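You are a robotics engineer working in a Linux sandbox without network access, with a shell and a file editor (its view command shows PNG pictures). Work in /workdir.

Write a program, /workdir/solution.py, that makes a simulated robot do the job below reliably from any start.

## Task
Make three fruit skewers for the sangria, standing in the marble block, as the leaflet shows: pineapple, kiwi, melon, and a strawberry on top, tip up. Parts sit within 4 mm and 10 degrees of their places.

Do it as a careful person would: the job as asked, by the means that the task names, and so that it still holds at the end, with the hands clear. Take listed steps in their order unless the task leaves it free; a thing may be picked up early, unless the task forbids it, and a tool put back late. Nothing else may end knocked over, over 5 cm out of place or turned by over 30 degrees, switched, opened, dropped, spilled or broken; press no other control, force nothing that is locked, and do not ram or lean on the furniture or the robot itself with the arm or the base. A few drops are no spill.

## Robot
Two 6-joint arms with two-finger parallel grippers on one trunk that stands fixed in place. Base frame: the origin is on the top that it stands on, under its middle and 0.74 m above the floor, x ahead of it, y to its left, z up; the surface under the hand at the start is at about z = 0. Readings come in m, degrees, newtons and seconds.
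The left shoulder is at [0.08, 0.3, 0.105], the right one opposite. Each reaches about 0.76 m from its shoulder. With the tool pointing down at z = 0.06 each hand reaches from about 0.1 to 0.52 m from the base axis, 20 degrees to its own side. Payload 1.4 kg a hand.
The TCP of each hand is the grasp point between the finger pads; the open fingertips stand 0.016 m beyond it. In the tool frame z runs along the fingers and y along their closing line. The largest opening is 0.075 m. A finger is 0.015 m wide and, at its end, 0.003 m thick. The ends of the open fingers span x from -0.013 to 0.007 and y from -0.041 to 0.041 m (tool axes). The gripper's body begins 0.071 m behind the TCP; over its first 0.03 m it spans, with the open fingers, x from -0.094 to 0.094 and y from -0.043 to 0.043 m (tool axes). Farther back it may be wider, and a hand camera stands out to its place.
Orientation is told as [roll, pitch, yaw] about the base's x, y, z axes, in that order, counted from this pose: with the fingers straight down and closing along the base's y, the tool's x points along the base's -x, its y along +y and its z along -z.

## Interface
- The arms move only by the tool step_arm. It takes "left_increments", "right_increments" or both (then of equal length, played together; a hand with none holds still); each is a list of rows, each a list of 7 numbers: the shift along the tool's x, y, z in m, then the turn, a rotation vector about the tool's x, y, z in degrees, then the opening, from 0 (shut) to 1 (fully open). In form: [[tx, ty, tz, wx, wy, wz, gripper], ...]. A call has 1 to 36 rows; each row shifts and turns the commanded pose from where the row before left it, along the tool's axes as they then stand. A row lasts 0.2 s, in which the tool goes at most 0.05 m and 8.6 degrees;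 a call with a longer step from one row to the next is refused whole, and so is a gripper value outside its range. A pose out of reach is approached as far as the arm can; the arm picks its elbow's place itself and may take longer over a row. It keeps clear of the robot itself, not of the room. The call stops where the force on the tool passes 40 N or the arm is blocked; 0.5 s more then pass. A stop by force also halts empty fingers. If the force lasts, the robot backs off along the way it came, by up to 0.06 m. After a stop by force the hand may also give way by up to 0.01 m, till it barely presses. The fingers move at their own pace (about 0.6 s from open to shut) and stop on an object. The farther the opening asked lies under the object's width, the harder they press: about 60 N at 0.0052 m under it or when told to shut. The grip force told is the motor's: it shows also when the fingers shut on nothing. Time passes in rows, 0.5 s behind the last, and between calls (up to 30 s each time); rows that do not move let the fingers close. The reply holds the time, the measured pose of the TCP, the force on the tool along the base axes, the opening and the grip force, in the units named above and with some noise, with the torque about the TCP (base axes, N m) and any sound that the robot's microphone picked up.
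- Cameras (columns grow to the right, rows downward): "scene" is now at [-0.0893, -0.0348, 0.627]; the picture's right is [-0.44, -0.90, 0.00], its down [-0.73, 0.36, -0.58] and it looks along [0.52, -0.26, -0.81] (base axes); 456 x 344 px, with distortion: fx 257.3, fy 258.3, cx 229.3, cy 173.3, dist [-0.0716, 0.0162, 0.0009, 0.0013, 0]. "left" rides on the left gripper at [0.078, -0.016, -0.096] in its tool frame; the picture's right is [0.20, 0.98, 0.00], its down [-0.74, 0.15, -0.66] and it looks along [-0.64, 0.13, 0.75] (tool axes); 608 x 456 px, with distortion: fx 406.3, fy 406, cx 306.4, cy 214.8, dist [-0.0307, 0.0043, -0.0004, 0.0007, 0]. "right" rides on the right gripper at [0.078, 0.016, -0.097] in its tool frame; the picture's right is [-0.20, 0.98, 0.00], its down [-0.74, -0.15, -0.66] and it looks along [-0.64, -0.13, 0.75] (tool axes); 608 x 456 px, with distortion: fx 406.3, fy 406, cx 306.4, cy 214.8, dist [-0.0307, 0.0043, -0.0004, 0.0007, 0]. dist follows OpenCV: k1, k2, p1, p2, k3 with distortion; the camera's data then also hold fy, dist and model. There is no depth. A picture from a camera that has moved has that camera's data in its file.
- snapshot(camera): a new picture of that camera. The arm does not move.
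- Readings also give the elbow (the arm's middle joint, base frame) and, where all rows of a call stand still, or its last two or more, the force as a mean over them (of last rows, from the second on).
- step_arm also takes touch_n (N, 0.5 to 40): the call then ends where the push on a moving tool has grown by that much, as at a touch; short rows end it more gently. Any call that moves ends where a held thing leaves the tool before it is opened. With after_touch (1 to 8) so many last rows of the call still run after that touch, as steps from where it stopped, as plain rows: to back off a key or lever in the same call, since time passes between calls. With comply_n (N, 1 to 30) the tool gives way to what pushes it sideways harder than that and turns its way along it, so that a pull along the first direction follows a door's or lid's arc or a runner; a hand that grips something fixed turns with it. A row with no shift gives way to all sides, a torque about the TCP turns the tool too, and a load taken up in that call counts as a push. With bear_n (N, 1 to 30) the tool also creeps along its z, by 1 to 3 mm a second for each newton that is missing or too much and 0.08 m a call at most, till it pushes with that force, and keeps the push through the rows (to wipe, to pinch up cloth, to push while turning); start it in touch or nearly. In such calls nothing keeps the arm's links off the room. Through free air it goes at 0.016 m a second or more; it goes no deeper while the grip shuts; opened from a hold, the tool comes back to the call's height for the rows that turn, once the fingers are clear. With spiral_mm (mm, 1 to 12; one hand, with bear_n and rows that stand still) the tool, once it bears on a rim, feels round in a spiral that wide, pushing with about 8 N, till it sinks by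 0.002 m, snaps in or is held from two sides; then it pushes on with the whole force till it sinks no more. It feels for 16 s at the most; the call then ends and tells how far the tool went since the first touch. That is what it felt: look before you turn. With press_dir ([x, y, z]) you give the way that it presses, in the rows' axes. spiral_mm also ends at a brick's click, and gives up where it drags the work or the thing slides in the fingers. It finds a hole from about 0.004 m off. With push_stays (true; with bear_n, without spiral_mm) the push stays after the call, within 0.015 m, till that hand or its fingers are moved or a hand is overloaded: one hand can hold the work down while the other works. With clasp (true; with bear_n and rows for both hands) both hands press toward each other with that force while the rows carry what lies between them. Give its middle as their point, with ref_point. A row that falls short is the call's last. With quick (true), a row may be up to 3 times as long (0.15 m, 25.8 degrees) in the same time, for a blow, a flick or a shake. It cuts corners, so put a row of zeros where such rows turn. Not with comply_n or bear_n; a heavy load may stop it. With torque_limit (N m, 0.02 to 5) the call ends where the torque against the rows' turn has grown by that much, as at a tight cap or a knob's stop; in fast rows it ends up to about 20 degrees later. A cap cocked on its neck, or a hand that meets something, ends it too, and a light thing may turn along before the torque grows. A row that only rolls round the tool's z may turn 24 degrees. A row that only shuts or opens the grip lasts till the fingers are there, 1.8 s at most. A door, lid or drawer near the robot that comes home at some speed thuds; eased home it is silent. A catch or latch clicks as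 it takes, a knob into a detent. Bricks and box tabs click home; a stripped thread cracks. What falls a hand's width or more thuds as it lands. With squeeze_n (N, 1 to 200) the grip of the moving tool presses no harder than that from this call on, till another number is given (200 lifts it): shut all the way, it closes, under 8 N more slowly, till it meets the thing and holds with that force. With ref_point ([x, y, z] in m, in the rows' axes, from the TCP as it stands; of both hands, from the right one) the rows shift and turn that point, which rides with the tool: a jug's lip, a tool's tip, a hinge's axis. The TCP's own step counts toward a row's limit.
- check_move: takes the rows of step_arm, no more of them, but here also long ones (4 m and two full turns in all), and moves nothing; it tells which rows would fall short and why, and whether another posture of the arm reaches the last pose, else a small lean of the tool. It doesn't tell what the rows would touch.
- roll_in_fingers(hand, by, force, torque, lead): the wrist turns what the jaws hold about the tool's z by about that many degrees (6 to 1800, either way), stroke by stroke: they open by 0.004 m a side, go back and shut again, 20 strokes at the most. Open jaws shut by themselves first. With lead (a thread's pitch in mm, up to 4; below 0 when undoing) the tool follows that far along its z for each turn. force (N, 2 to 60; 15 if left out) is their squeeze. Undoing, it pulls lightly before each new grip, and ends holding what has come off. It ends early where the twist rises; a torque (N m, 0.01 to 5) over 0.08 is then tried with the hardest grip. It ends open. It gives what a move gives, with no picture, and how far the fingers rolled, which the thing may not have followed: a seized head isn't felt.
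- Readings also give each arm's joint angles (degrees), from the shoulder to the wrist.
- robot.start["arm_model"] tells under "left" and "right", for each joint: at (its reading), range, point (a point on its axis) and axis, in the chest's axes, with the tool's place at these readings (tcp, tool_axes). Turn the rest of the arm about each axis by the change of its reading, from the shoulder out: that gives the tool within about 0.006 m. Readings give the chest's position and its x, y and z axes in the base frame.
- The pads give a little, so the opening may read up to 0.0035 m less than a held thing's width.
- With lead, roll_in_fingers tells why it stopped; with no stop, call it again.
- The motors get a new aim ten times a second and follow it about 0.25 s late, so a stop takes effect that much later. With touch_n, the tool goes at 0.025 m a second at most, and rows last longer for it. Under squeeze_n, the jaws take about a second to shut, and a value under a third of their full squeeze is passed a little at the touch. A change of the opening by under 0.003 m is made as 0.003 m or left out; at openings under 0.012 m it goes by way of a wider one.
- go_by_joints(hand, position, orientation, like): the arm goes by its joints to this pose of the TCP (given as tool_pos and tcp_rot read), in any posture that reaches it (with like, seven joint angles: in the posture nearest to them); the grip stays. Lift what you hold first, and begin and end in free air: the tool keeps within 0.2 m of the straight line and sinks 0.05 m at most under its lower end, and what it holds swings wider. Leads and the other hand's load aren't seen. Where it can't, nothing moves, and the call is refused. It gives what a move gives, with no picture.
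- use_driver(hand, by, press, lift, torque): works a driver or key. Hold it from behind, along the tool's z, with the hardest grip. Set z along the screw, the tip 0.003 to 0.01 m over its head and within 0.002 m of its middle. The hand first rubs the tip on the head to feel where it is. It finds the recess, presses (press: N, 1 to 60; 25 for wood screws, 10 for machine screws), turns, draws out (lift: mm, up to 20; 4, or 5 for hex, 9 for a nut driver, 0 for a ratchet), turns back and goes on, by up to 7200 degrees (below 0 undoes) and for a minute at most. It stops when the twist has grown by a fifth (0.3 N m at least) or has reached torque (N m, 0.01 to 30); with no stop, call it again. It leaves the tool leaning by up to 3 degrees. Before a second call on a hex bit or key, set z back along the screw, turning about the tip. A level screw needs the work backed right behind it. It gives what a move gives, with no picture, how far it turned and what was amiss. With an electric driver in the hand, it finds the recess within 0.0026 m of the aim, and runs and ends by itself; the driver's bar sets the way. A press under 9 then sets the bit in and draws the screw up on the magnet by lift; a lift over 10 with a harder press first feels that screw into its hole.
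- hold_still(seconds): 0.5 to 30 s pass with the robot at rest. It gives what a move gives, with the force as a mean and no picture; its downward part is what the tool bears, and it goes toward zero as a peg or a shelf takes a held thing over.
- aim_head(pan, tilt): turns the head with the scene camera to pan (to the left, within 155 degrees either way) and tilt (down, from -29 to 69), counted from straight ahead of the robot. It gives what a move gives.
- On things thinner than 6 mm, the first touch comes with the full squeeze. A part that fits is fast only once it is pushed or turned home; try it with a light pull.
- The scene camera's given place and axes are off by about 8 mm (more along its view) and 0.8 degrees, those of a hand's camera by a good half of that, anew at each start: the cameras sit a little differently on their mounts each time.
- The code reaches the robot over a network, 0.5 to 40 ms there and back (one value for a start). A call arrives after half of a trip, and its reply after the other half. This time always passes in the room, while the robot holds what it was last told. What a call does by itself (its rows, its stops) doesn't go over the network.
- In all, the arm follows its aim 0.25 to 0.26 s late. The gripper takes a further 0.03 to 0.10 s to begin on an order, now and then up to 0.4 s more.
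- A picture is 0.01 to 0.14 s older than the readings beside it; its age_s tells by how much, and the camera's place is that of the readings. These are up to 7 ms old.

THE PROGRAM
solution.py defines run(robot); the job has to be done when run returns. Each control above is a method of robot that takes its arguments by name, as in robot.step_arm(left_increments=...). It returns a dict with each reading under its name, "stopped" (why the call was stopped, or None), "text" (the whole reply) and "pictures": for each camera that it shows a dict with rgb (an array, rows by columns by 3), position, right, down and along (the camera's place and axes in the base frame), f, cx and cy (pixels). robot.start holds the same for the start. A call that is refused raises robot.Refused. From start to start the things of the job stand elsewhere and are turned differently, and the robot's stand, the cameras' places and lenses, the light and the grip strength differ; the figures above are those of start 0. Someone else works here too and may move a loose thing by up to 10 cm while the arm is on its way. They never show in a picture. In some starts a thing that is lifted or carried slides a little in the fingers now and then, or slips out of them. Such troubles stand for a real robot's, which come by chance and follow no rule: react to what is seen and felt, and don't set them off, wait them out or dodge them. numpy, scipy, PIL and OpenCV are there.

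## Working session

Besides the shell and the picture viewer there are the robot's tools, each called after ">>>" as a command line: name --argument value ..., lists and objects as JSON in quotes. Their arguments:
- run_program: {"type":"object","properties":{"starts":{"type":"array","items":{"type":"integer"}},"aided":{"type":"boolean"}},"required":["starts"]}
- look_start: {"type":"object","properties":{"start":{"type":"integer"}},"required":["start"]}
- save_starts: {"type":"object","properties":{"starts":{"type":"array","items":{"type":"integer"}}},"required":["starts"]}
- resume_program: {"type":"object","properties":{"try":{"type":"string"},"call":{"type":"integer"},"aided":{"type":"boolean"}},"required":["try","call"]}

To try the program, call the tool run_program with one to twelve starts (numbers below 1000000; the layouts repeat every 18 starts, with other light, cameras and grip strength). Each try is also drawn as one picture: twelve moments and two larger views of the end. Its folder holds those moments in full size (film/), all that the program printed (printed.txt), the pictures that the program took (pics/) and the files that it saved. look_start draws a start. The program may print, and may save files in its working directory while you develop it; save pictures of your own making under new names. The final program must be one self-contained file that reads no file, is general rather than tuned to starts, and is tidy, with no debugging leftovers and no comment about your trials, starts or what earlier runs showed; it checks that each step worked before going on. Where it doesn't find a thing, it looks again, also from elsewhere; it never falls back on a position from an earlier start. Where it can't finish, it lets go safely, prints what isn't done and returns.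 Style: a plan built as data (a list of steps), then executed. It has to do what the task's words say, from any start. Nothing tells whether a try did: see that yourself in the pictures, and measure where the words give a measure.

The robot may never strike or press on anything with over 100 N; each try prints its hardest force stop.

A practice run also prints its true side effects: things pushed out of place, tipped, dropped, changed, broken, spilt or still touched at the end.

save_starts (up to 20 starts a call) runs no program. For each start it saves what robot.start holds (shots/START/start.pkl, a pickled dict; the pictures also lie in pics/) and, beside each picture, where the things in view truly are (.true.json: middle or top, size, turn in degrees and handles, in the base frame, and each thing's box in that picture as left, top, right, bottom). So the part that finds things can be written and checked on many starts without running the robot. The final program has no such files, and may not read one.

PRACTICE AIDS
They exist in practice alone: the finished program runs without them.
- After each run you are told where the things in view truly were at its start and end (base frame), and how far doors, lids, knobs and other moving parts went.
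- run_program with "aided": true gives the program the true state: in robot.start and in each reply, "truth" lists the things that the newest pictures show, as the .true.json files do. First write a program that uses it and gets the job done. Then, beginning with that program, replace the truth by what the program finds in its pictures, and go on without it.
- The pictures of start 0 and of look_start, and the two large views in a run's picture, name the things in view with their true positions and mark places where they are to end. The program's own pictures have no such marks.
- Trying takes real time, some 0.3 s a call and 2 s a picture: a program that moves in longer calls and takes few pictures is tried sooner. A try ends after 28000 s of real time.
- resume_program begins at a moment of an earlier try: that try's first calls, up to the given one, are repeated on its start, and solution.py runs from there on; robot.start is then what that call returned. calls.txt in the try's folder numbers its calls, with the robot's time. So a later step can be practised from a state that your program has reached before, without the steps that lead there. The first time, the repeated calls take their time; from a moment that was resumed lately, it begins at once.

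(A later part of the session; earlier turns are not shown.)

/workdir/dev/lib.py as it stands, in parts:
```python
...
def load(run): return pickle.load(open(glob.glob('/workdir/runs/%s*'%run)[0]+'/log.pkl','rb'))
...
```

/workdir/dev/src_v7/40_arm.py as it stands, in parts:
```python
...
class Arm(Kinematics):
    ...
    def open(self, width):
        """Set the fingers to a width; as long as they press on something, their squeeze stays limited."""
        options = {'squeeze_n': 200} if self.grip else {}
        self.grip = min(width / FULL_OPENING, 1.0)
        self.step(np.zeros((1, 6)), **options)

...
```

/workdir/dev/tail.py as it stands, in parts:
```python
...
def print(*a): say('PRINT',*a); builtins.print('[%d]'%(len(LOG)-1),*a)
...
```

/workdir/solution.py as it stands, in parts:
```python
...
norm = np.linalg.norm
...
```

View /workdir/v/a.png

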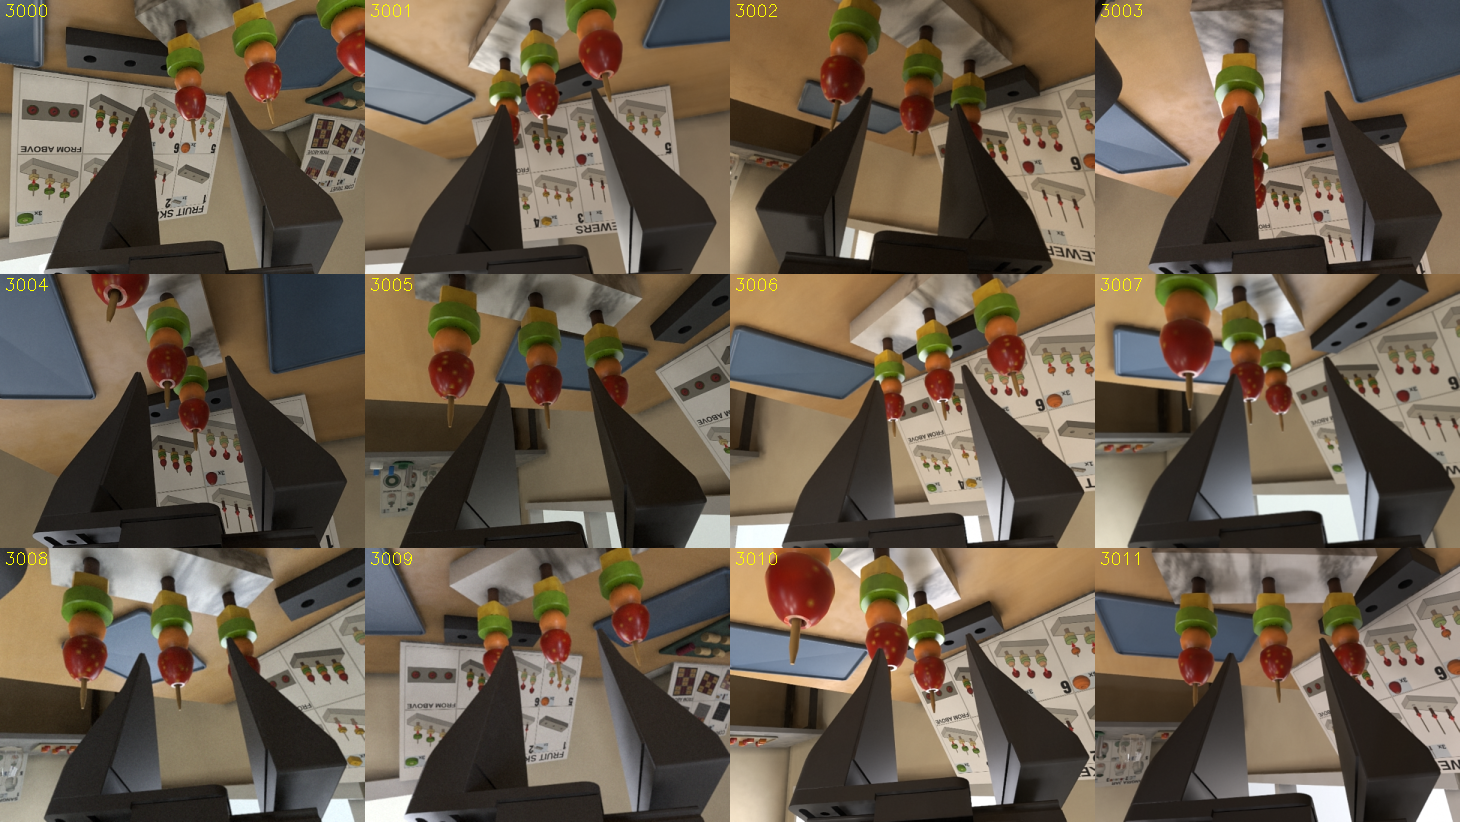

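View /workdir/v/b.png

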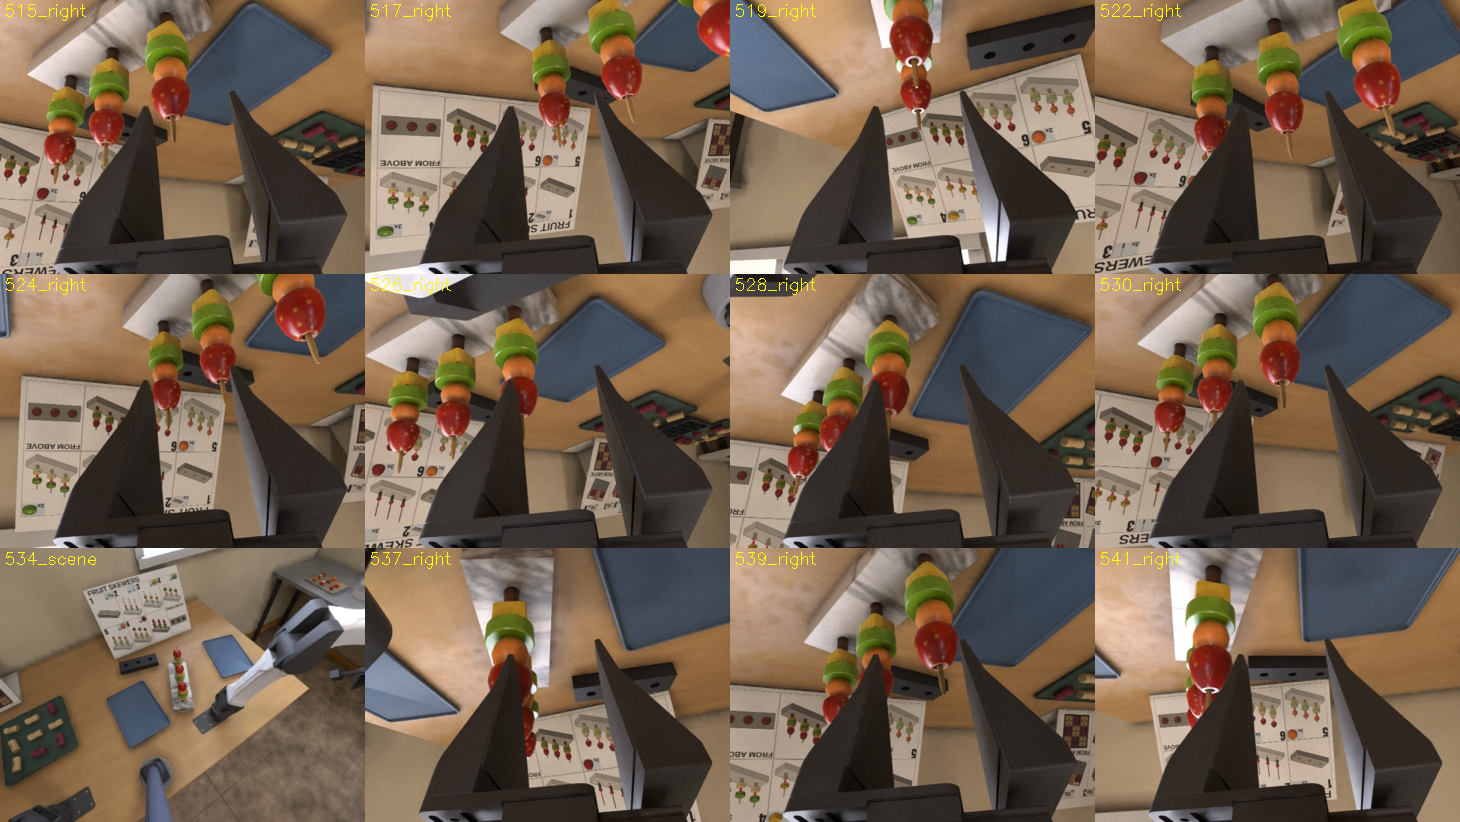

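>>> run_program --starts '[3012,3013,3014,3015,3016,3017,410001,520011,630003,740012,850008,960000]'

```text
start 3012: the program ran to its end; ended at 740 s after 461 calls; force stops 0; side effects: none; picture: runs/038_start3012/film.png
truly, at the start (base frame, m): marble skewer block middle [0.233, -0.297, 0.016], turned 173.0 degrees; skewer middle [0.41, -0.273, 0.086], turned -79.0 degrees; pineapple chunk middle [0.169, -0.013, 0.015], turned 90.0 degrees; kiwi round middle [0.297, -0.536, 0.013], turned 81.0 degrees; melon ball middle [0.304, -0.105, 0.017], turned 56.0 degrees; hulled strawberry middle [0.298, -0.612, 0.021], turned 47.0 degrees; skewer middle [0.42, -0.327, 0.086], turned -79.0 degrees; pineapple chunk middle [0.161, -0.088, 0.015], turned 22.0 degrees; kiwi round middle [0.369, -0.535, 0.013], turned 13.0 degrees; melon ball middle [0.241, -0.021, 0.017], turned -12.0 degrees; hulled strawberry middle [0.37, -0.611, 0.021], turned -21.0 degrees; skewer middle [0.431, -0.381, 0.086], turned -79.0 degrees; pineapple chunk middle [0.225, -0.538, 0.015], turned -38.0 degrees; kiwi round middle [0.312, -0.029, 0.013], turned -63.0 degrees; melon ball middle [0.226, -0.613, 0.017], turned -72.0 degrees; hulled strawberry middle [0.232, -0.096, 0.021], turned -97.0 degrees
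truly, at the end (base frame, m): marble skewer block middle [0.233, -0.297, 0.016], turned 173.0 degrees; pineapple chunk middle [0.307, -0.306, 0.067], turned -5.0 degrees; kiwi round middle [0.159, -0.29, 0.085], turned 122.0 degrees; melon ball middle [0.159, -0.289, 0.104], turned 27.0 degrees; hulled strawberry middle [0.16, -0.29, 0.132], turned 96.0 degrees; pineapple chunk middle [0.234, -0.297, 0.067], turned -6.0 degrees; kiwi round middle [0.309, -0.306, 0.085], turned 20.0 degrees; melon ball middle [0.233, -0.299, 0.104], turned -69.0 degrees; hulled strawberry middle [0.308, -0.306, 0.132], turned 11.0 degrees; kiwi round middle [0.234, -0.298, 0.085], turned -63.0 degrees; melon ball middle [0.308, -0.307, 0.104], turned -41.0 degrees; hulled strawberry middle [0.234, -0.298, 0.132], turned -136.0 degrees
All three skewers are made.

start 3013: the program ran to its end; ended at 740 s after 461 calls; force stops 0; side effects: none; picture: runs/038_start3013/film.png
truly, at the start (base frame, m): marble skewer block middle [0.28, -0.369, 0.016], turned 156.0 degrees; skewer middle [0.454, -0.291, 0.086], turned -94.0 degrees; pineapple chunk middle [0.25, -0.115, 0.015], turned 104.0 degrees; kiwi round middle [0.296, -0.546, 0.013], turned 88.0 degrees; melon ball middle [0.402, -0.172, 0.017], turned 70.0 degrees; hulled strawberry middle [0.306, -0.621, 0.021], turned 54.0 degrees; skewer middle [0.451, -0.346, 0.086], turned -94.0 degrees; pineapple chunk middle [0.26, -0.191, 0.015], turned 36.0 degrees; kiwi round middle [0.367, -0.537, 0.013], turned 20.0 degrees; melon ball middle [0.321, -0.106, 0.017], turned 2.0 degrees; hulled strawberry middle [0.377, -0.612, 0.021], turned -14.0 degrees; skewer middle [0.447, -0.401, 0.086],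 turned -94.0 degrees; pineapple chunk middle [0.224, -0.556, 0.015], turned -31.0 degrees; kiwi round middle [0.393, -0.097, 0.013], turned -49.0 degrees; melon ball middle [0.234, -0.631, 0.017], turned -65.0 degrees; hulled strawberry middle [0.331, -0.181, 0.021], turned -83.0 degrees
truly, at the end (base frame, m): marble skewer block middle [0.28, -0.369, 0.016], turned 156.0 degrees; kiwi round middle [0.281, -0.369, 0.085], turned 107.0 degrees; melon ball middle [0.349, -0.4, 0.104], turned 29.0 degrees; hulled strawberry middle [0.211, -0.339, 0.132], turned 81.0 degrees; kiwi round middle [0.211, -0.338, 0.085], turned 23.0 degrees; melon ball middle [0.28, -0.369, 0.104], turned -11.0 degrees; hulled strawberry middle [0.281, -0.37, 0.132], turned -9.0 degrees; kiwi round middle [0.349, -0.399, 0.085], turned -81.0 degrees; melon ball middle [0.212, -0.339, 0.104], turned -14.0 degrees; hulled strawberry middle [0.349, -0.4, 0.132], turned -127.0 degrees
melon 2: the melon is not where it was thought to be
All three skewers are made.

start 3014: the program ran to its end; ended at 714 s after 457 calls; force stops 0; side effects: none; picture: runs/038_start3014/film.png
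truly, at the start (base frame, m): marble skewer block middle [0.266, -0.315, 0.016], turned -47.0 degrees; skewer middle [0.444, -0.277, 0.086], turned -78.0 degrees; pineapple chunk middle [0.314, -0.057, 0.015], turned 103.0 degrees; kiwi round middle [0.269, -0.511, 0.013], turned 87.0 degrees; melon ball middle [0.465, -0.116, 0.017], turned 69.0 degrees; hulled strawberry middle [0.278, -0.586, 0.021], turned 53.0 degrees; skewer middle [0.454, -0.331, 0.086], turned -77.0 degrees; pineapple chunk middle [0.322, -0.132, 0.015], turned 35.0 degrees; kiwi round middle [0.341, -0.503, 0.013], turned 19.0 degrees; melon ball middle [0.385, -0.049, 0.017], turned 1.0 degrees; hulled strawberry middle [0.349, -0.578, 0.021], turned -15.0 degrees; skewer middle [0.466, -0.385, 0.086], turned -78.0 degrees; pineapple chunk middle [0.198, -0.519, 0.015], turned -32.0 degrees; kiwi round middle [0.457, -0.041, 0.013], turned -50.0 degrees; melon ball middle [0.206, -0.595, 0.017], turned -66.0 degrees; hulled strawberry middle [0.394, -0.124, 0.021], turned -84.0 degrees
truly, at the end (base frame, m): marble skewer block middle [0.266, -0.315, 0.016], turned -47.0 degrees; kiwi round middle [0.266, -0.316, 0.085], turned 131.0 degrees; melon ball middle [0.267, -0.315, 0.104], turned 65.0 degrees; hulled strawberry middle [0.215, -0.261, 0.132], turned 120.0 degrees; kiwi round middle [0.318, -0.37, 0.085], turned 46.0 degrees; melon ball middle [0.318, -0.37, 0.104], turned -68.0 degrees; hulled strawberry middle [0.267, -0.315, 0.132], turned 9.0 degrees; skewer middle [0.215, -0.26, 0.09], turned -43.0 degrees; kiwi round middle [0.214, -0.26, 0.085], turned -51.0 degrees; melon ball middle [0.216, -0.26, 0.104], turned -19.0 degrees; hulled strawberry middle [0.318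, -0.37, 0.132], turned -124.0 degrees
All three skewers are made.

start 3015: the program ran to its end; ended at 932 s after 554 calls; force stops 0; side effects: none; picture: runs/038_start3015/film.png
truly, at the start (base frame, m): marble skewer block middle [0.275, -0.04, 0.016], turned 174.0 degrees; skewer middle [0.463, 0.034, 0.086], turned -92.0 degrees; pineapple chunk middle [0.227, 0.254, 0.015], turned 127.0 degrees; kiwi round middle [0.241, -0.248, 0.013], turned 85.0 degrees; melon ball middle [0.39, 0.26, 0.017], turned 93.0 degrees; hulled strawberry middle [0.248, -0.324, 0.021], turned 51.0 degrees; skewer middle [0.46, -0.021, 0.086], turned -92.0 degrees; pineapple chunk middle [0.265, 0.188, 0.015], turned 59.0 degrees; kiwi round middle [0.313, -0.242, 0.013], turned 17.0 degrees; melon ball middle [0.29, 0.29, 0.017], turned 25.0 degrees; hulled strawberry middle [0.319, -0.318, 0.021], turned -17.0 degrees; skewer middle [0.458, -0.076, 0.086], turned -92.0 degrees; pineapple chunk middle [0.169, -0.255, 0.015], turned -34.0 degrees; kiwi round middle [0.352, 0.326, 0.013], turned -26.0 degrees; melon ball middle [0.176, -0.331, 0.017], turned -68.0 degrees; hulled strawberry middle [0.328, 0.224, 0.021], turned -60.0 degrees
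truly, at the end (base frame, m): marble skewer block middle [0.275, -0.04, 0.016], turned 174.0 degrees; skewer middle [0.2, -0.032, 0.09], turned -84.0 degrees; pineapple chunk middle [0.201, -0.032, 0.067], turned -8.0 degrees; kiwi round middle [0.2, -0.031, 0.085], turned 85.0 degrees; melon ball middle [0.274, -0.039, 0.104], turned 33.0 degrees; hulled strawberry middle [0.201, -0.032, 0.132], turned 76.0 degrees; skewer middle [0.275, -0.04, 0.09], turned -107.0 degrees; pineapple chunk middle [0.349, -0.048, 0.067], turned 86.0 degrees; kiwi round middle [0.275, -0.041, 0.085], turned 64.0 degrees; melon ball middle [0.35, -0.047, 0.104], turned -42.0 degrees; hulled strawberry middle [0.349, -0.047, 0.132], turned 38.0 degrees; skewer middle [0.349, -0.048, 0.09], turned -129.0 degrees; pineapple chunk middle [0.275, -0.041, 0.067], turned -6.0 degrees; kiwi round middle [0.349, -0.047, 0.085], turned -90.0 degrees; melon ball middle [0.201, -0.032, 0.104], turned 2.0 degrees; hulled strawberry middle [0.274, -0.041, 0.132], turned -103.0 degrees
pineapple 2: the pineapple is not where it was thought to be
All three skewers are made.

start 3016: the program ran to its end; ended at 748 s after 467 calls; force stops 0; side effects: none; picture: runs/038_start3016/film.png
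truly, at the start (base frame, m): marble skewer block middle [0.248, -0.325, 0.016], turned -134.0 degrees; skewer middle [0.455, -0.281, 0.086], turned -82.0 degrees; pineapple chunk middle [0.274, -0.022, 0.015], turned 93.0 degrees; kiwi round middle [0.383, -0.54, 0.013], turned 73.0 degrees; melon ball middle [0.411, -0.109, 0.017], turned 59.0 degrees; hulled strawberry middle [0.373, -0.615, 0.021], turned 39.0 degrees; skewer middle [0.463, -0.335, 0.086], turned -82.0 degrees; pineapple chunk middle [0.268, -0.098, 0.015], turned 25.0 degrees; kiwi round middle [0.455, -0.549, 0.013], turned 5.0 degrees; melon ball middle [0.345, -0.028, 0.017], turned -9.0 degrees; hulled strawberry middle [0.445, -0.624, 0.021], turned -29.0 degrees; skewer middle [0.471, -0.39, 0.086], turned -82.0 degrees; pineapple chunk middle [0.312, -0.53, 0.015], turned -46.0 degrees; kiwi round middle [0.417, -0.033, 0.013], turned -60.0 degrees; melon ball middle [0.302, -0.606, 0.017], turned -80.0 degrees; hulled strawberry middle [0.34, -0.104, 0.021], turned -94.0 degrees
truly, at the end (base frame, m): marble skewer block middle [0.248, -0.325, 0.016], turned -134.0 degrees; kiwi round middle [0.3, -0.269, 0.085], turned 87.0 degrees; melon ball middle [0.301, -0.27, 0.104], turned 38.0 degrees; hulled strawberry middle [0.249, -0.325, 0.132], turned 76.0 degrees; pineapple chunk middle [0.248, -0.324, 0.067], turned -41.0 degrees; kiwi round middle [0.249, -0.324, 0.085], turned 10.0 degrees; melon ball middle [0.25, -0.325, 0.104], turned -68.0 degrees; hulled strawberry middle [0.198, -0.378, 0.132], turned -34.0 degrees; pineapple chunk middle [0.3, -0.269, 0.067], turned 44.0 degrees; kiwi round middle [0.197, -0.378, 0.085], turned -167.0 degrees; melon ball middle [0.198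, -0.379, 0.104], turned -73.0 degrees; hulled strawberry middle [0.3, -0.27, 0.132], turned -123.0 degrees
kiwi 1: the kiwi is not where it was thought to be
All three skewers are made.

start 3017: the program ran to its end; ended at 732 s after 469 calls; force stops 0; side effects: none; picture: runs/038_start3017/film.png
truly, at the start (base frame, m): marble skewer block middle [0.277, -0.34, 0.016], turned 8.0 degrees; skewer middle [0.447, -0.31, 0.086], turned -81.0 degrees; pineapple chunk middle [0.181, -0.111, 0.015], turned 120.0 degrees; kiwi round middle [0.365, -0.528, 0.013], turned 82.0 degrees; melon ball middle [0.343, -0.126, 0.017], turned 86.0 degrees; hulled strawberry middle [0.367, -0.604, 0.021], turned 48.0 degrees; skewer middle [0.453, -0.353, 0.086], turned -80.0 degrees; pineapple chunk middle [0.21, -0.181, 0.015], turned 52.0 degrees; kiwi round middle [0.437, -0.526, 0.013], turned 14.0 degrees; melon ball middle [0.248, -0.083, 0.017], turned 18.0 degrees; hulled strawberry middle [0.439, -0.602, 0.021], turned -20.0 degrees; skewer middle [0.463, -0.407, 0.086], turned -80.0 degrees; pineapple chunk middle [0.293, -0.53, 0.015], turned -37.0 degrees; kiwi round middle [0.314, -0.055, 0.013], turned -33.0 degrees; melon ball middle [0.295, -0.606, 0.017], turned -71.0 degrees; hulled strawberry middle [0.277, -0.153, 0.021], turned -67.0 degrees
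truly, at the end (base frame, m): marble skewer block middle [0.277, -0.34, 0.016], turned 8.0 degrees; pineapple chunk middle [0.352, -0.328, 0.067], turned 100.0 degrees; kiwi round middle [0.204, -0.351, 0.085], turned 60.0 degrees; melon ball middle [0.203, -0.35, 0.104], turned 25.0 degrees; hulled strawberry middle [0.204, -0.351, 0.132], turned 69.0 degrees; kiwi round middle [0.352, -0.33, 0.085], turned 23.0 degrees; melon ball middle [0.279, -0.339, 0.104], turned -70.0 degrees; hulled strawberry middle [0.352, -0.329, 0.132], turned 4.0 degrees; kiwi round middle [0.277, -0.339, 0.085], turned -39.0 degrees; melon ball middle [0.351, -0.329, 0.104], turned -42.0 degrees; hulled strawberry middle [0.278, -0.34, 0.132], turned -101.0 degrees
kiwi 1: the kiwi is not where it was thought to be
All three skewers are made.

start 410001: the program ran to its end; ended at 731 s after 453 calls; force stops 0; side effects: none; picture: runs/038_start410001/film.png
truly, at the start (base frame, m): marble skewer block middle [0.237, -0.244, 0.016], turned 154.0 degrees; skewer middle [0.454, -0.102, 0.086], turned -105.0 degrees; pineapple chunk middle [0.167, -0.009, 0.015], turned 97.0 degrees; kiwi round middle [0.275, -0.493, 0.013], turned 65.0 degrees; melon ball middle [0.31, -0.086, 0.017], turned 63.0 degrees; hulled strawberry middle [0.255, -0.567, 0.021], turned 31.0 degrees; skewer middle [0.44, -0.155, 0.086], turned -105.0 degrees; pineapple chunk middle [0.166, -0.085, 0.015], turned 29.0 degrees; melon ball middle [0.239, -0.01, 0.017], turned -5.0 degrees; hulled strawberry middle [0.324, -0.585, 0.021], turned -37.0 degrees; skewer middle [0.426, -0.208, 0.086], turned -105.0 degrees; pineapple chunk middle [0.205, -0.475, 0.015], turned -54.0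 degrees; kiwi round middle [0.311, -0.01, 0.013], turned -56.0 degrees; melon ball middle [0.185, -0.548, 0.017], turned -88.0 degrees; hulled strawberry middle [0.238, -0.086, 0.021], turned -90.0 degrees; pale cork middle [0.427, 0.31, 0.016], turned -2.0 degrees
truly, at the end (base frame, m): marble skewer block middle [0.237, -0.244, 0.016], turned 154.0 degrees; kiwi round middle [0.306, -0.278, 0.085], turned 101.0 degrees; melon ball middle [0.238, -0.244, 0.104], turned 63.0 degrees; hulled strawberry middle [0.171, -0.211, 0.132], turned 120.0 degrees; kiwi round middle [0.171, -0.211, 0.085], turned 88.0 degrees; melon ball middle [0.306, -0.278, 0.104], turned -53.0 degrees; hulled strawberry middle [0.305, -0.277, 0.132], turned 12.0 degrees; pineapple chunk middle [0.17, -0.211, 0.067], turned -24.0 degrees; kiwi round middle [0.237, -0.244, 0.085], turned -78.0 degrees; melon ball middle [0.171, -0.212, 0.104], turned -22.0 degrees; hulled strawberry middle [0.238, -0.244, 0.132], turned -73.0 degrees
All three skewers are made.

start 520011: the program ran to its end; ended at 956 s after 557 calls; force stops 0; side effects: none; picture: runs/038_start520011/film.png
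truly, at the start (base frame, m): marble skewer block middle [0.275, -0.04, 0.016], turned 174.0 degrees; skewer middle [0.463, 0.034, 0.086], turned -92.0 degrees; pineapple chunk middle [0.227, 0.254, 0.015], turned 127.0 degrees; kiwi round middle [0.241, -0.248, 0.013], turned 85.0 degrees; melon ball middle [0.39, 0.26, 0.017], turned 93.0 degrees; hulled strawberry middle [0.248, -0.324, 0.021], turned 51.0 degrees; skewer middle [0.46, -0.021, 0.086], turned -92.0 degrees; pineapple chunk middle [0.265, 0.188, 0.015], turned 59.0 degrees; kiwi round middle [0.313, -0.242, 0.013], turned 17.0 degrees; melon ball middle [0.29, 0.29, 0.017], turned 25.0 degrees; hulled strawberry middle [0.319, -0.318, 0.021], turned -17.0 degrees; skewer middle [0.458, -0.076, 0.086], turned -92.0 degrees; pineapple chunk middle [0.169, -0.255, 0.015], turned -34.0 degrees; kiwi round middle [0.352, 0.326, 0.013], turned -26.0 degrees; melon ball middle [0.176, -0.331, 0.017], turned -68.0 degrees; hulled strawberry middle [0.328, 0.224, 0.021], turned -60.0 degrees
truly, at the end (base frame, m): marble skewer block middle [0.275, -0.04, 0.016], turned 174.0 degrees; skewer middle [0.201, -0.033, 0.09], turned -126.0 degrees; pineapple chunk middle [0.2, -0.032, 0.067], turned -9.0 degrees; kiwi round middle [0.202, -0.033, 0.085], turned 84.0 degrees; melon ball middle [0.275, -0.041, 0.104], turned 34.0 degrees; hulled strawberry middle [0.2, -0.033, 0.132], turned 73.0 degrees; skewer middle [0.276, -0.04, 0.09], turned -114.0 degrees; pineapple chunk middle [0.275, -0.04, 0.067], turned 77.0 degrees; kiwi round middle [0.277, -0.04, 0.085], turned 65.0 degrees; melon ball middle [0.349, -0.048, 0.104], turned -41.0 degrees; hulled strawberry middle [0.351, -0.047, 0.132],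 turned 39.0 degrees; skewer middle [0.35, -0.047, 0.09], turned -127.0 degrees; pineapple chunk middle [0.35, -0.048, 0.067], turned -2.0 degrees; kiwi round middle [0.35, -0.047, 0.085], turned -90.0 degrees; melon ball middle [0.2, -0.033, 0.104], turned 38.0 degrees; hulled strawberry middle [0.275, -0.04, 0.132], turned -56.0 degrees
strawberry 2: the strawberry is not where it was thought to be
All three skewers are made.

start 630003: the program ran to its end; ended at 989 s after 568 calls; force stops 0; side effects: none; picture: runs/038_start630003/film.png
truly, at the start (base frame, m): marble skewer block middle [0.188, -0.065, 0.016], turned 141.0 degrees; skewer middle [0.388, -0.024, 0.086], turned -87.0 degrees; pineapple chunk middle [0.226, 0.298, 0.015], turned 70.0 degrees; kiwi round middle [0.324, -0.26, 0.013], turned 90.0 degrees; melon ball middle [0.319, 0.164, 0.017], turned 36.0 degrees; hulled strawberry middle [0.338, -0.334, 0.021], turned 56.0 degrees; skewer middle [0.392, -0.079, 0.086], turned -87.0 degrees; pineapple chunk middle [0.191, 0.23, 0.015], turned 2.0 degrees; kiwi round middle [0.395, -0.247, 0.013], turned 22.0 degrees; melon ball middle [0.29, 0.265, 0.017], turned -32.0 degrees; hulled strawberry middle [0.409, -0.322, 0.021], turned -12.0 degrees; skewer middle [0.395, -0.133, 0.086], turned -87.0 degrees; pineapple chunk middle [0.253, -0.272, 0.015], turned -29.0 degrees; kiwi round middle [0.354, 0.232, 0.013], turned -83.0 degrees; melon ball middle [0.267, -0.347, 0.017], turned -63.0 degrees; hulled strawberry middle [0.255, 0.197, 0.021], turned -117.0 degrees
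truly, at the end (base frame, m): marble skewer block middle [0.243, -0.022, 0.016], turned 145.0 degrees; skewer middle [0.181, 0.021, 0.09], turned -66.0 degrees; pineapple chunk middle [0.244, -0.022, 0.067], turned 53.0 degrees; kiwi round middle [0.304, -0.064, 0.085], turned 137.0 degrees; melon ball middle [0.182, 0.021, 0.104], turned -3.0 degrees; hulled strawberry middle [0.181, 0.021, 0.132], turned 126.0 degrees; skewer middle [0.304, -0.065, 0.09], turned -83.0 degrees; pineapple chunk middle [0.304, -0.065, 0.067], turned -34.0 degrees; kiwi round middle [0.181, 0.022, 0.085], turned 82.0 degrees; melon ball middle [0.304, -0.065, 0.104], turned -112.0 degrees; hulled strawberry middle [0.243, -0.021, 0.132], turned 49.0 degrees; skewer middle [0.243, -0.022, 0.09], turned -24.0 degrees; pineapple chunk middle [0.181, 0.02, 0.067], turned 56.0 degrees; kiwi round middle [0.242, -0.022, 0.085], turned -120.0 degrees; melon ball middle [0.243, -0.022, 0.104], turned -35.0 degrees; hulled strawberry middle [0.305, -0.065, 0.132], turned -172.0 degrees
finding the block, the skewers and the fruit: the block is not where it was thought to be
All three skewers are made.

start 740012: the program ran to its end; ended at 910 s after 513 calls; force stops 0; side effects: none; picture: runs/038_start740012/film.png
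truly, at the start (base frame, m): marble skewer block middle [0.299, 0.183, 0.016], turned 178.0 degrees; skewer middle [0.487, 0.174, 0.086], turned -96.0 degrees; kiwi round middle [0.37, -0.12, 0.013], turned 89.0 degrees; melon ball middle [0.366, 0.37, 0.017], turned 86.0 degrees; hulled strawberry middle [0.381, -0.196, 0.021], turned 55.0 degrees; skewer middle [0.482, 0.12, 0.086], turned -96.0 degrees; pineapple chunk middle [0.233, 0.314, 0.015], turned 52.0 degrees; kiwi round middle [0.441, -0.11, 0.013], turned 21.0 degrees; hulled strawberry middle [0.452, -0.185, 0.021], turned -13.0 degrees; skewer middle [0.476, 0.065, 0.086], turned -96.0 degrees; pineapple chunk middle [0.298, -0.131, 0.015], turned -30.0 degrees; kiwi round middle [0.336, 0.44, 0.013], turned -33.0 degrees; melon ball middle [0.31, -0.206, 0.017], turned -64.0 degrees; hulled strawberry middle [0.299, 0.342, 0.021], turned -67.0 degrees; fruit plate middle [0.284, 0.377, 0.006], turned -67.0 degrees; fruit plate middle [0.375, -0.158, 0.006], turned -81.0 degrees
truly, at the end (base frame, m): marble skewer block middle [0.299, 0.183, 0.016], turned 178.0 degrees; skewer middle [0.374, 0.18, 0.09], turned -107.0 degrees; pineapple chunk middle [0.224, 0.185, 0.067], turned -4.0 degrees; kiwi round middle [0.299, 0.184, 0.085], turned 96.0 degrees; melon ball middle [0.374, 0.18, 0.104], turned 51.0 degrees; hulled strawberry middle [0.3, 0.183, 0.132], turned 62.0 degrees; skewer middle [0.225, 0.186, 0.09], turned -149.0 degrees; pineapple chunk middle [0.3, 0.185, 0.067], turned -3.0 degrees; kiwi round middle [0.226, 0.186, 0.085], turned 31.0 degrees; melon ball middle [0.299, 0.183, 0.104], turned 7.0 degrees; hulled strawberry middle [0.226, 0.186, 0.132], turned 47.0 degrees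; skewer middle [0.3, 0.184, 0.09], turned -105.0 degrees; pineapple chunk middle [0.373, 0.181, 0.067], turned -1.0 degrees; kiwi round middle [0.375, 0.181, 0.085], turned -73.0 degrees; melon ball middle [0.224, 0.185, 0.104], turned -42.0 degrees; hulled strawberry middle [0.374, 0.181, 0.132], turned -118.0 degrees
melon 2: the melon is not where it was thought to be
All three skewers are made.

start 850008: the program ran to its end; ended at 891 s after 506 calls; force stops 0; side effects: none; picture: runs/038_start850008/film.png
truly, at the start (base frame, m): marble skewer block middle [0.204, -0.046, 0.016], turned -33.0 degrees; skewer middle [0.367, -0.057, 0.086], turned -83.0 degrees; pineapple chunk middle [0.202, 0.202, 0.015], turned 125.0 degrees; kiwi round middle [0.337, -0.27, 0.013], turned 80.0 degrees; melon ball middle [0.365, 0.203, 0.017], turned 91.0 degrees; hulled strawberry middle [0.338, -0.346, 0.021], turned 46.0 degrees; skewer middle [0.374, -0.112, 0.086], turned -83.0 degrees; pineapple chunk middle [0.238, 0.135, 0.015], turned 57.0 degrees; kiwi round middle [0.409, -0.269, 0.013], turned 12.0 degrees; melon ball middle [0.266, 0.236, 0.017], turned 23.0 degrees; hulled strawberry middle [0.41, -0.345, 0.021], turned -22.0 degrees; skewer middle [0.38, -0.167, 0.086], turned -83.0 degrees; pineapple chunk middle [0.265, -0.27, 0.015], turned -39.0 degrees; kiwi round middle [0.329, 0.27, 0.013], turned -28.0 degrees; melon ball middle [0.266, -0.346, 0.017], turned -73.0 degrees; hulled strawberry middle [0.302, 0.169, 0.021], turned -62.0 degrees
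truly, at the end (base frame, m): marble skewer block middle [0.204, -0.046, 0.016], turned -33.0 degrees; skewer middle [0.267, -0.086, 0.09], turned -74.0 degrees; pineapple chunk middle [0.14, -0.005, 0.067], turned 149.0 degrees; kiwi round middle [0.266, -0.086, 0.085], turned 126.0 degrees; melon ball middle [0.266, -0.086, 0.104], turned 42.0 degrees; hulled strawberry middle [0.141, -0.005, 0.132], turned 128.0 degrees; skewer middle [0.203, -0.046, 0.09], turned -118.0 degrees; pineapple chunk middle [0.203, -0.047, 0.067], turned 143.0 degrees; kiwi round middle [0.203, -0.045, 0.085], turned 75.0 degrees; melon ball middle [0.14, -0.005, 0.104], turned 17.0 degrees; hulled strawberry middle [0.204, -0.047, 0.132], turned 31.0 degrees; skewer middle [0.141, -0.005, 0.09], turned -24.0 degrees; pineapple chunk middle [0.267, -0.086, 0.067], turned 56.0 degrees; kiwi round middle [0.14, -0.006, 0.085], turned -83.0 degrees; melon ball middle [0.203, -0.045, 0.104], turned -47.0 degrees; hulled strawberry middle [0.267, -0.087, 0.132], turned -82.0 degrees
All three skewers are made.

start 960000: the program ran to its end; ended at 759 s after 469 calls; force stops 0; side effects: none; picture: runs/038_start960000/film.png
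truly, at the start (base frame, m): marble skewer block middle [0.233, -0.297, 0.016], turned 173.0 degrees; skewer middle [0.41, -0.273, 0.086], turned -79.0 degrees; pineapple chunk middle [0.169, -0.013, 0.015], turned 90.0 degrees; kiwi round middle [0.297, -0.536, 0.013], turned 81.0 degrees; melon ball middle [0.304, -0.105, 0.017], turned 56.0 degrees; hulled strawberry middle [0.298, -0.612, 0.021], turned 47.0 degrees; skewer middle [0.42, -0.327, 0.086], turned -79.0 degrees; pineapple chunk middle [0.161, -0.088, 0.015], turned 22.0 degrees; kiwi round middle [0.369, -0.535, 0.013], turned 13.0 degrees; melon ball middle [0.241, -0.021, 0.017], turned -12.0 degrees; hulled strawberry middle [0.37, -0.611, 0.021], turned -21.0 degrees; skewer middle [0.431, -0.381, 0.086], turned -79.0 degrees; pineapple chunk middle [0.225, -0.538, 0.015], turned -38.0 degrees; kiwi round middle [0.312, -0.029, 0.013], turned -63.0 degrees; melon ball middle [0.226, -0.613, 0.017], turned -72.0 degrees; hulled strawberry middle [0.232, -0.096, 0.021], turned -97.0 degrees
truly, at the end (base frame, m): marble skewer block middle [0.233, -0.297, 0.016], turned 173.0 degrees; pineapple chunk middle [0.308, -0.306, 0.067], turned -6.0 degrees; kiwi round middle [0.234, -0.298, 0.085], turned 126.0 degrees; melon ball middle [0.159, -0.288, 0.104], turned 24.0 degrees; hulled strawberry middle [0.159, -0.29, 0.132], turned 96.0 degrees; pineapple chunk middle [0.233, -0.297, 0.067], turned -5.0 degrees; kiwi round middle [0.159, -0.289, 0.085], turned 56.0 degrees; melon ball middle [0.234, -0.298, 0.104], turned -73.0 degrees; hulled strawberry middle [0.309, -0.306, 0.132], turned 19.0 degrees; pineapple chunk middle [0.16, -0.288, 0.067], turned -5.0 degrees; kiwi round middle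 [0.308, -0.305, 0.085], turned -102.0 degrees; melon ball middle [0.307, -0.306, 0.104], turned -36.0 degrees; hulled strawberry middle [0.235, -0.298, 0.132], turned -135.0 degrees
All three skewers are made.
```

```bash
cd /workdir && cat > /tmp/m.py <<'E'
import numpy as np
D={3012:((233,-297,173),[(159,-290),(159,-289),(160,-290),(309,-306),(233,-299),(308,-306),(234,-298),(308,-307),(234,-298)]),
3013:((280,-369,156),[(281,-369),(349,-400),(211,-339),(211,-338),(280,-369),(281,-370),(349,-399),(212,-339),(349,-400)]),
3014:((266,-315,-47),[(266,-316),(267,-315),(215,-261),(318,-370),(318,-370),(267,-315),(214,-260),(216,-260),(318,-370)]),
3015:((275,-40,174),[(200,-31),(274,-39),(201,-32),(275,-41),(350,-47),(349,-47),(349,-47),(201,-32),(274,-41)]),
3016:((248,-325,-134),[(300,-269),(301,-270),(249,-325),(249,-324),(250,-325),(198,-378),(197,-378),(198,-379),(300,-270)]),
3017:((277,-340,8),[(204,-351),(203,-350),(204,-351),(352,-330),(279,-339),(352,-329),(277,-339),(351,-329),(278,-340)]),
410001:((237,-244,154),[(306,-278),(238,-244),(171,-211),(171,-211),(306,-278),(305,-277),(237,-244),(171,-212),(238,-244)]),
520011:((275,-40,174),[(202,-33),(275,-41),(200,-33),(277,-40),(349,-48),(351,-47),(350,-47),(200,-33),(275,-40)]),
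630003:((243,-22,145),[(304,-64),(182,21),(181,21),(181,22),(304,-65),(243,-21),(242,-22),(243,-22),(305,-65)]),
740012:((299,183,178),[(299,184),(374,180),(300,183),(226,186),(299,183),(226,186),(375,181),(224,185),(374,181)]),
850008:((204,-46,-33),[(266,-86),(266,-86),(141,-5),(203,-45),(140,-5),(204,-47),(140,-6),(203,-45),(267,-87)]),
960000:((233,-297,173),[(234,-298),(159,-288),(159,-290),(159,-289),(234,-298),(309,-306),(308,-305),(307,-306),(235,-298)])}
for k,((x,y,a),P) in D.items():
    H=np.array([(x+s*np.cos(np.radians(a)),y+s*np.sin(np.radians(a))) for s in(-75,0,75)]); d=np.linalg.norm(np.array(P)[:,None]-H,axis=2)
    print(k,'worst %.1f mm'%d.min(1).max(),'per hole',np.bincount(d.argmin(1)))
E
python3 /tmp/m.py; python3 - <<'E'
import glob,cv2,numpy as np
f=sorted(glob.glob('runs/038_start630003/pics/*.png'))[:12]; ims=[]
for x in f:
    im=cv2.resize(cv2.imread(x),(365,274),interpolation=cv2.INTER_AREA); cv2.putText(im,x.split('/')[-1][:-4],(4,16),0,.55,(0,255,255),1); ims.append(im)
cv2.imwrite('v/b.png',np.vstack([np.hstack(ims[i:i+4]) for i in(0,4,8)]))
E
head -24 runs/038_start630003/calls.txt | cut -c1-150; cmp solution.py dev/final_v7.py && cmp solution.py runs/038_start630003/solution.py && echo same file
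```

```text
3012 worst 2.6 mm per hole [3 3 3]
3013 worst 1.4 mm per hole [3 3 3]
3014 worst 1.2 mm per hole [3 3 3]
3015 worst 1.4 mm per hole [3 3 3]
3016 worst 2.3 mm per hole [3 3 3]
3017 worst 2.2 mm per hole [3 3 3]
410001 worst 1.9 mm per hole [3 3 3]
520011 worst 2.0 mm per hole [3 3 3]
630003 worst 1.1 mm per hole [3 3 3]
740012 worst 2.0 mm per hole [3 3 3]
850008 worst 1.4 mm per hole [3 3 3]
960000 worst 2.2 mm per hole [3 3 3]
1 0.8 s go_by_joints
2 2.3 s step_arm
3 9.7 s step_arm
4 10.4 s go_by_joints
5 12.0 s step_arm
6 19.3 s step_arm
7 20.3 s aim_head
8 20.3 s snapshot
9 31.5 s step_arm
10 34.5 s step_arm
11 34.5 s snapshot
12 37.7 s step_arm
13 37.7 s snapshot
14 40.4 s step_arm
15 40.4 s snapshot
16 44.9 s step_arm
17 44.9 s snapshot
18 47.5 s step_arm
19 47.5 s snapshot
20 55.3 s step_arm
21 55.3 s snapshot
22 61.2 s step_arm
23 61.2 s snapshot
24 66.0 s step_arm
same file
```

View /workdir/v/b.png

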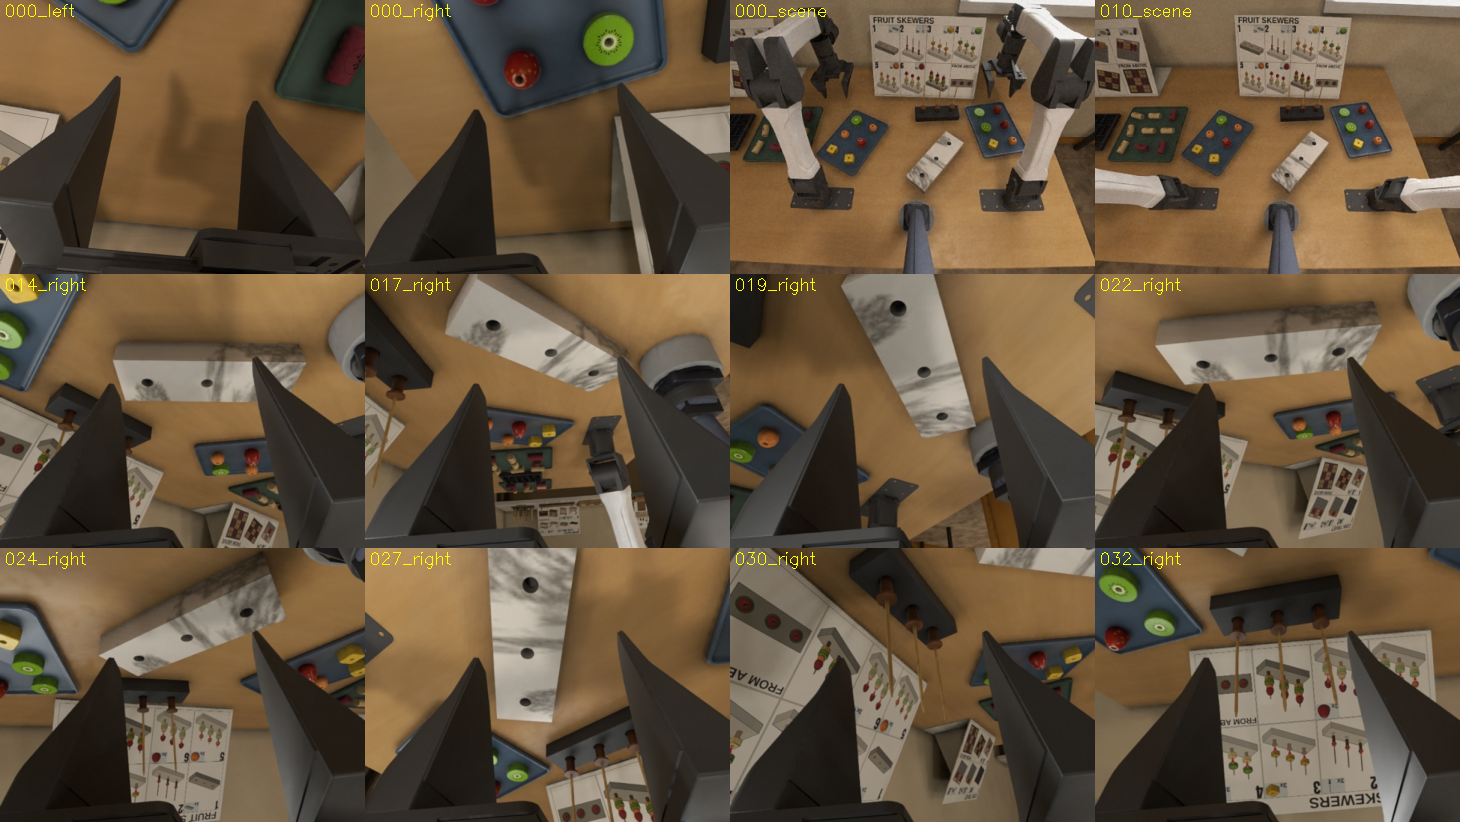

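```bash
cd /workdir && python3 - <<'E'
import glob,cv2,numpy as np,json
f=sorted(glob.glob('runs/038_start630003/pics/*.png'))[12:24]; ims=[]
for x in f:
    im=cv2.resize(cv2.imread(x),(365,274),interpolation=cv2.INTER_AREA); cv2.putText(im,x.split('/')[-1][:-4],(4,16),0,.55,(0,255,255),1); ims.append(im)
    try: print(x.split('/')[-1],np.round(json.load(open(x[:-4]+'.json'))['position'],3))
    except Exception as e: print(x,e)
cv2.imwrite('v/b.png',np.vstack([np.hstack(ims[i:i+4]) for i in(0,4,8)]))
E
```

```text
035_right.png [ 0.047 -0.23   0.214]
041_left.png [0.067 0.128 0.263]
044_left.png [0.033 0.16  0.158]
047_left.png [ 0.05  -0.101  0.241]
051_left.png [0.082 0.154 0.142]
053_left.png [0.247 0.158 0.209]
056_left.png [0.104 0.16  0.202]
058_left.png [0.342 0.121 0.183]
064_scene.png [-0.098 -0.016  0.613]
068_right.png [ 0.087 -0.216  0.232]
070_right.png [ 0.292 -0.315  0.232]
073_right.png [ 0.109 -0.047  0.256]
```

View /workdir/v/b.png

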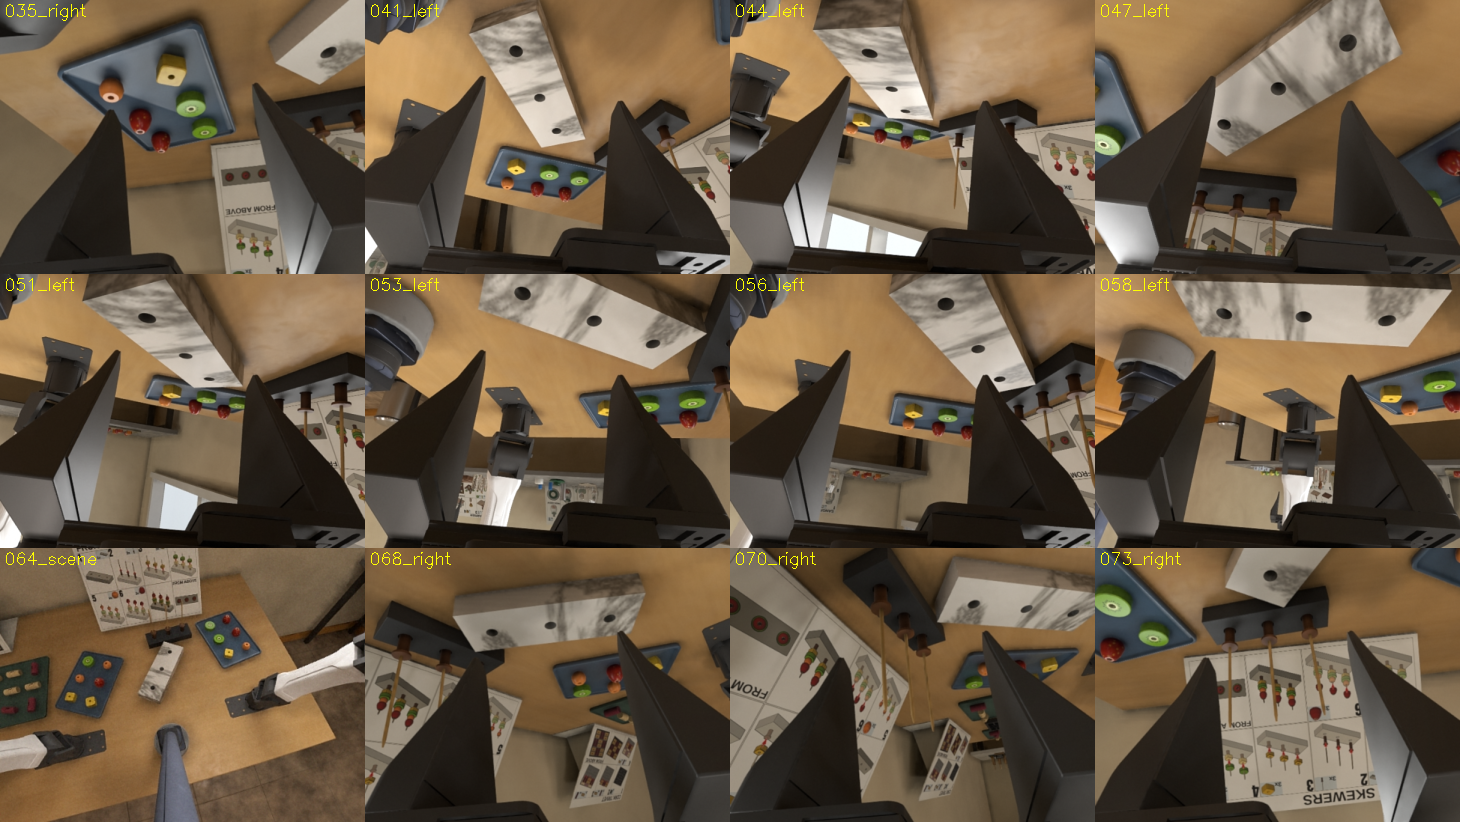

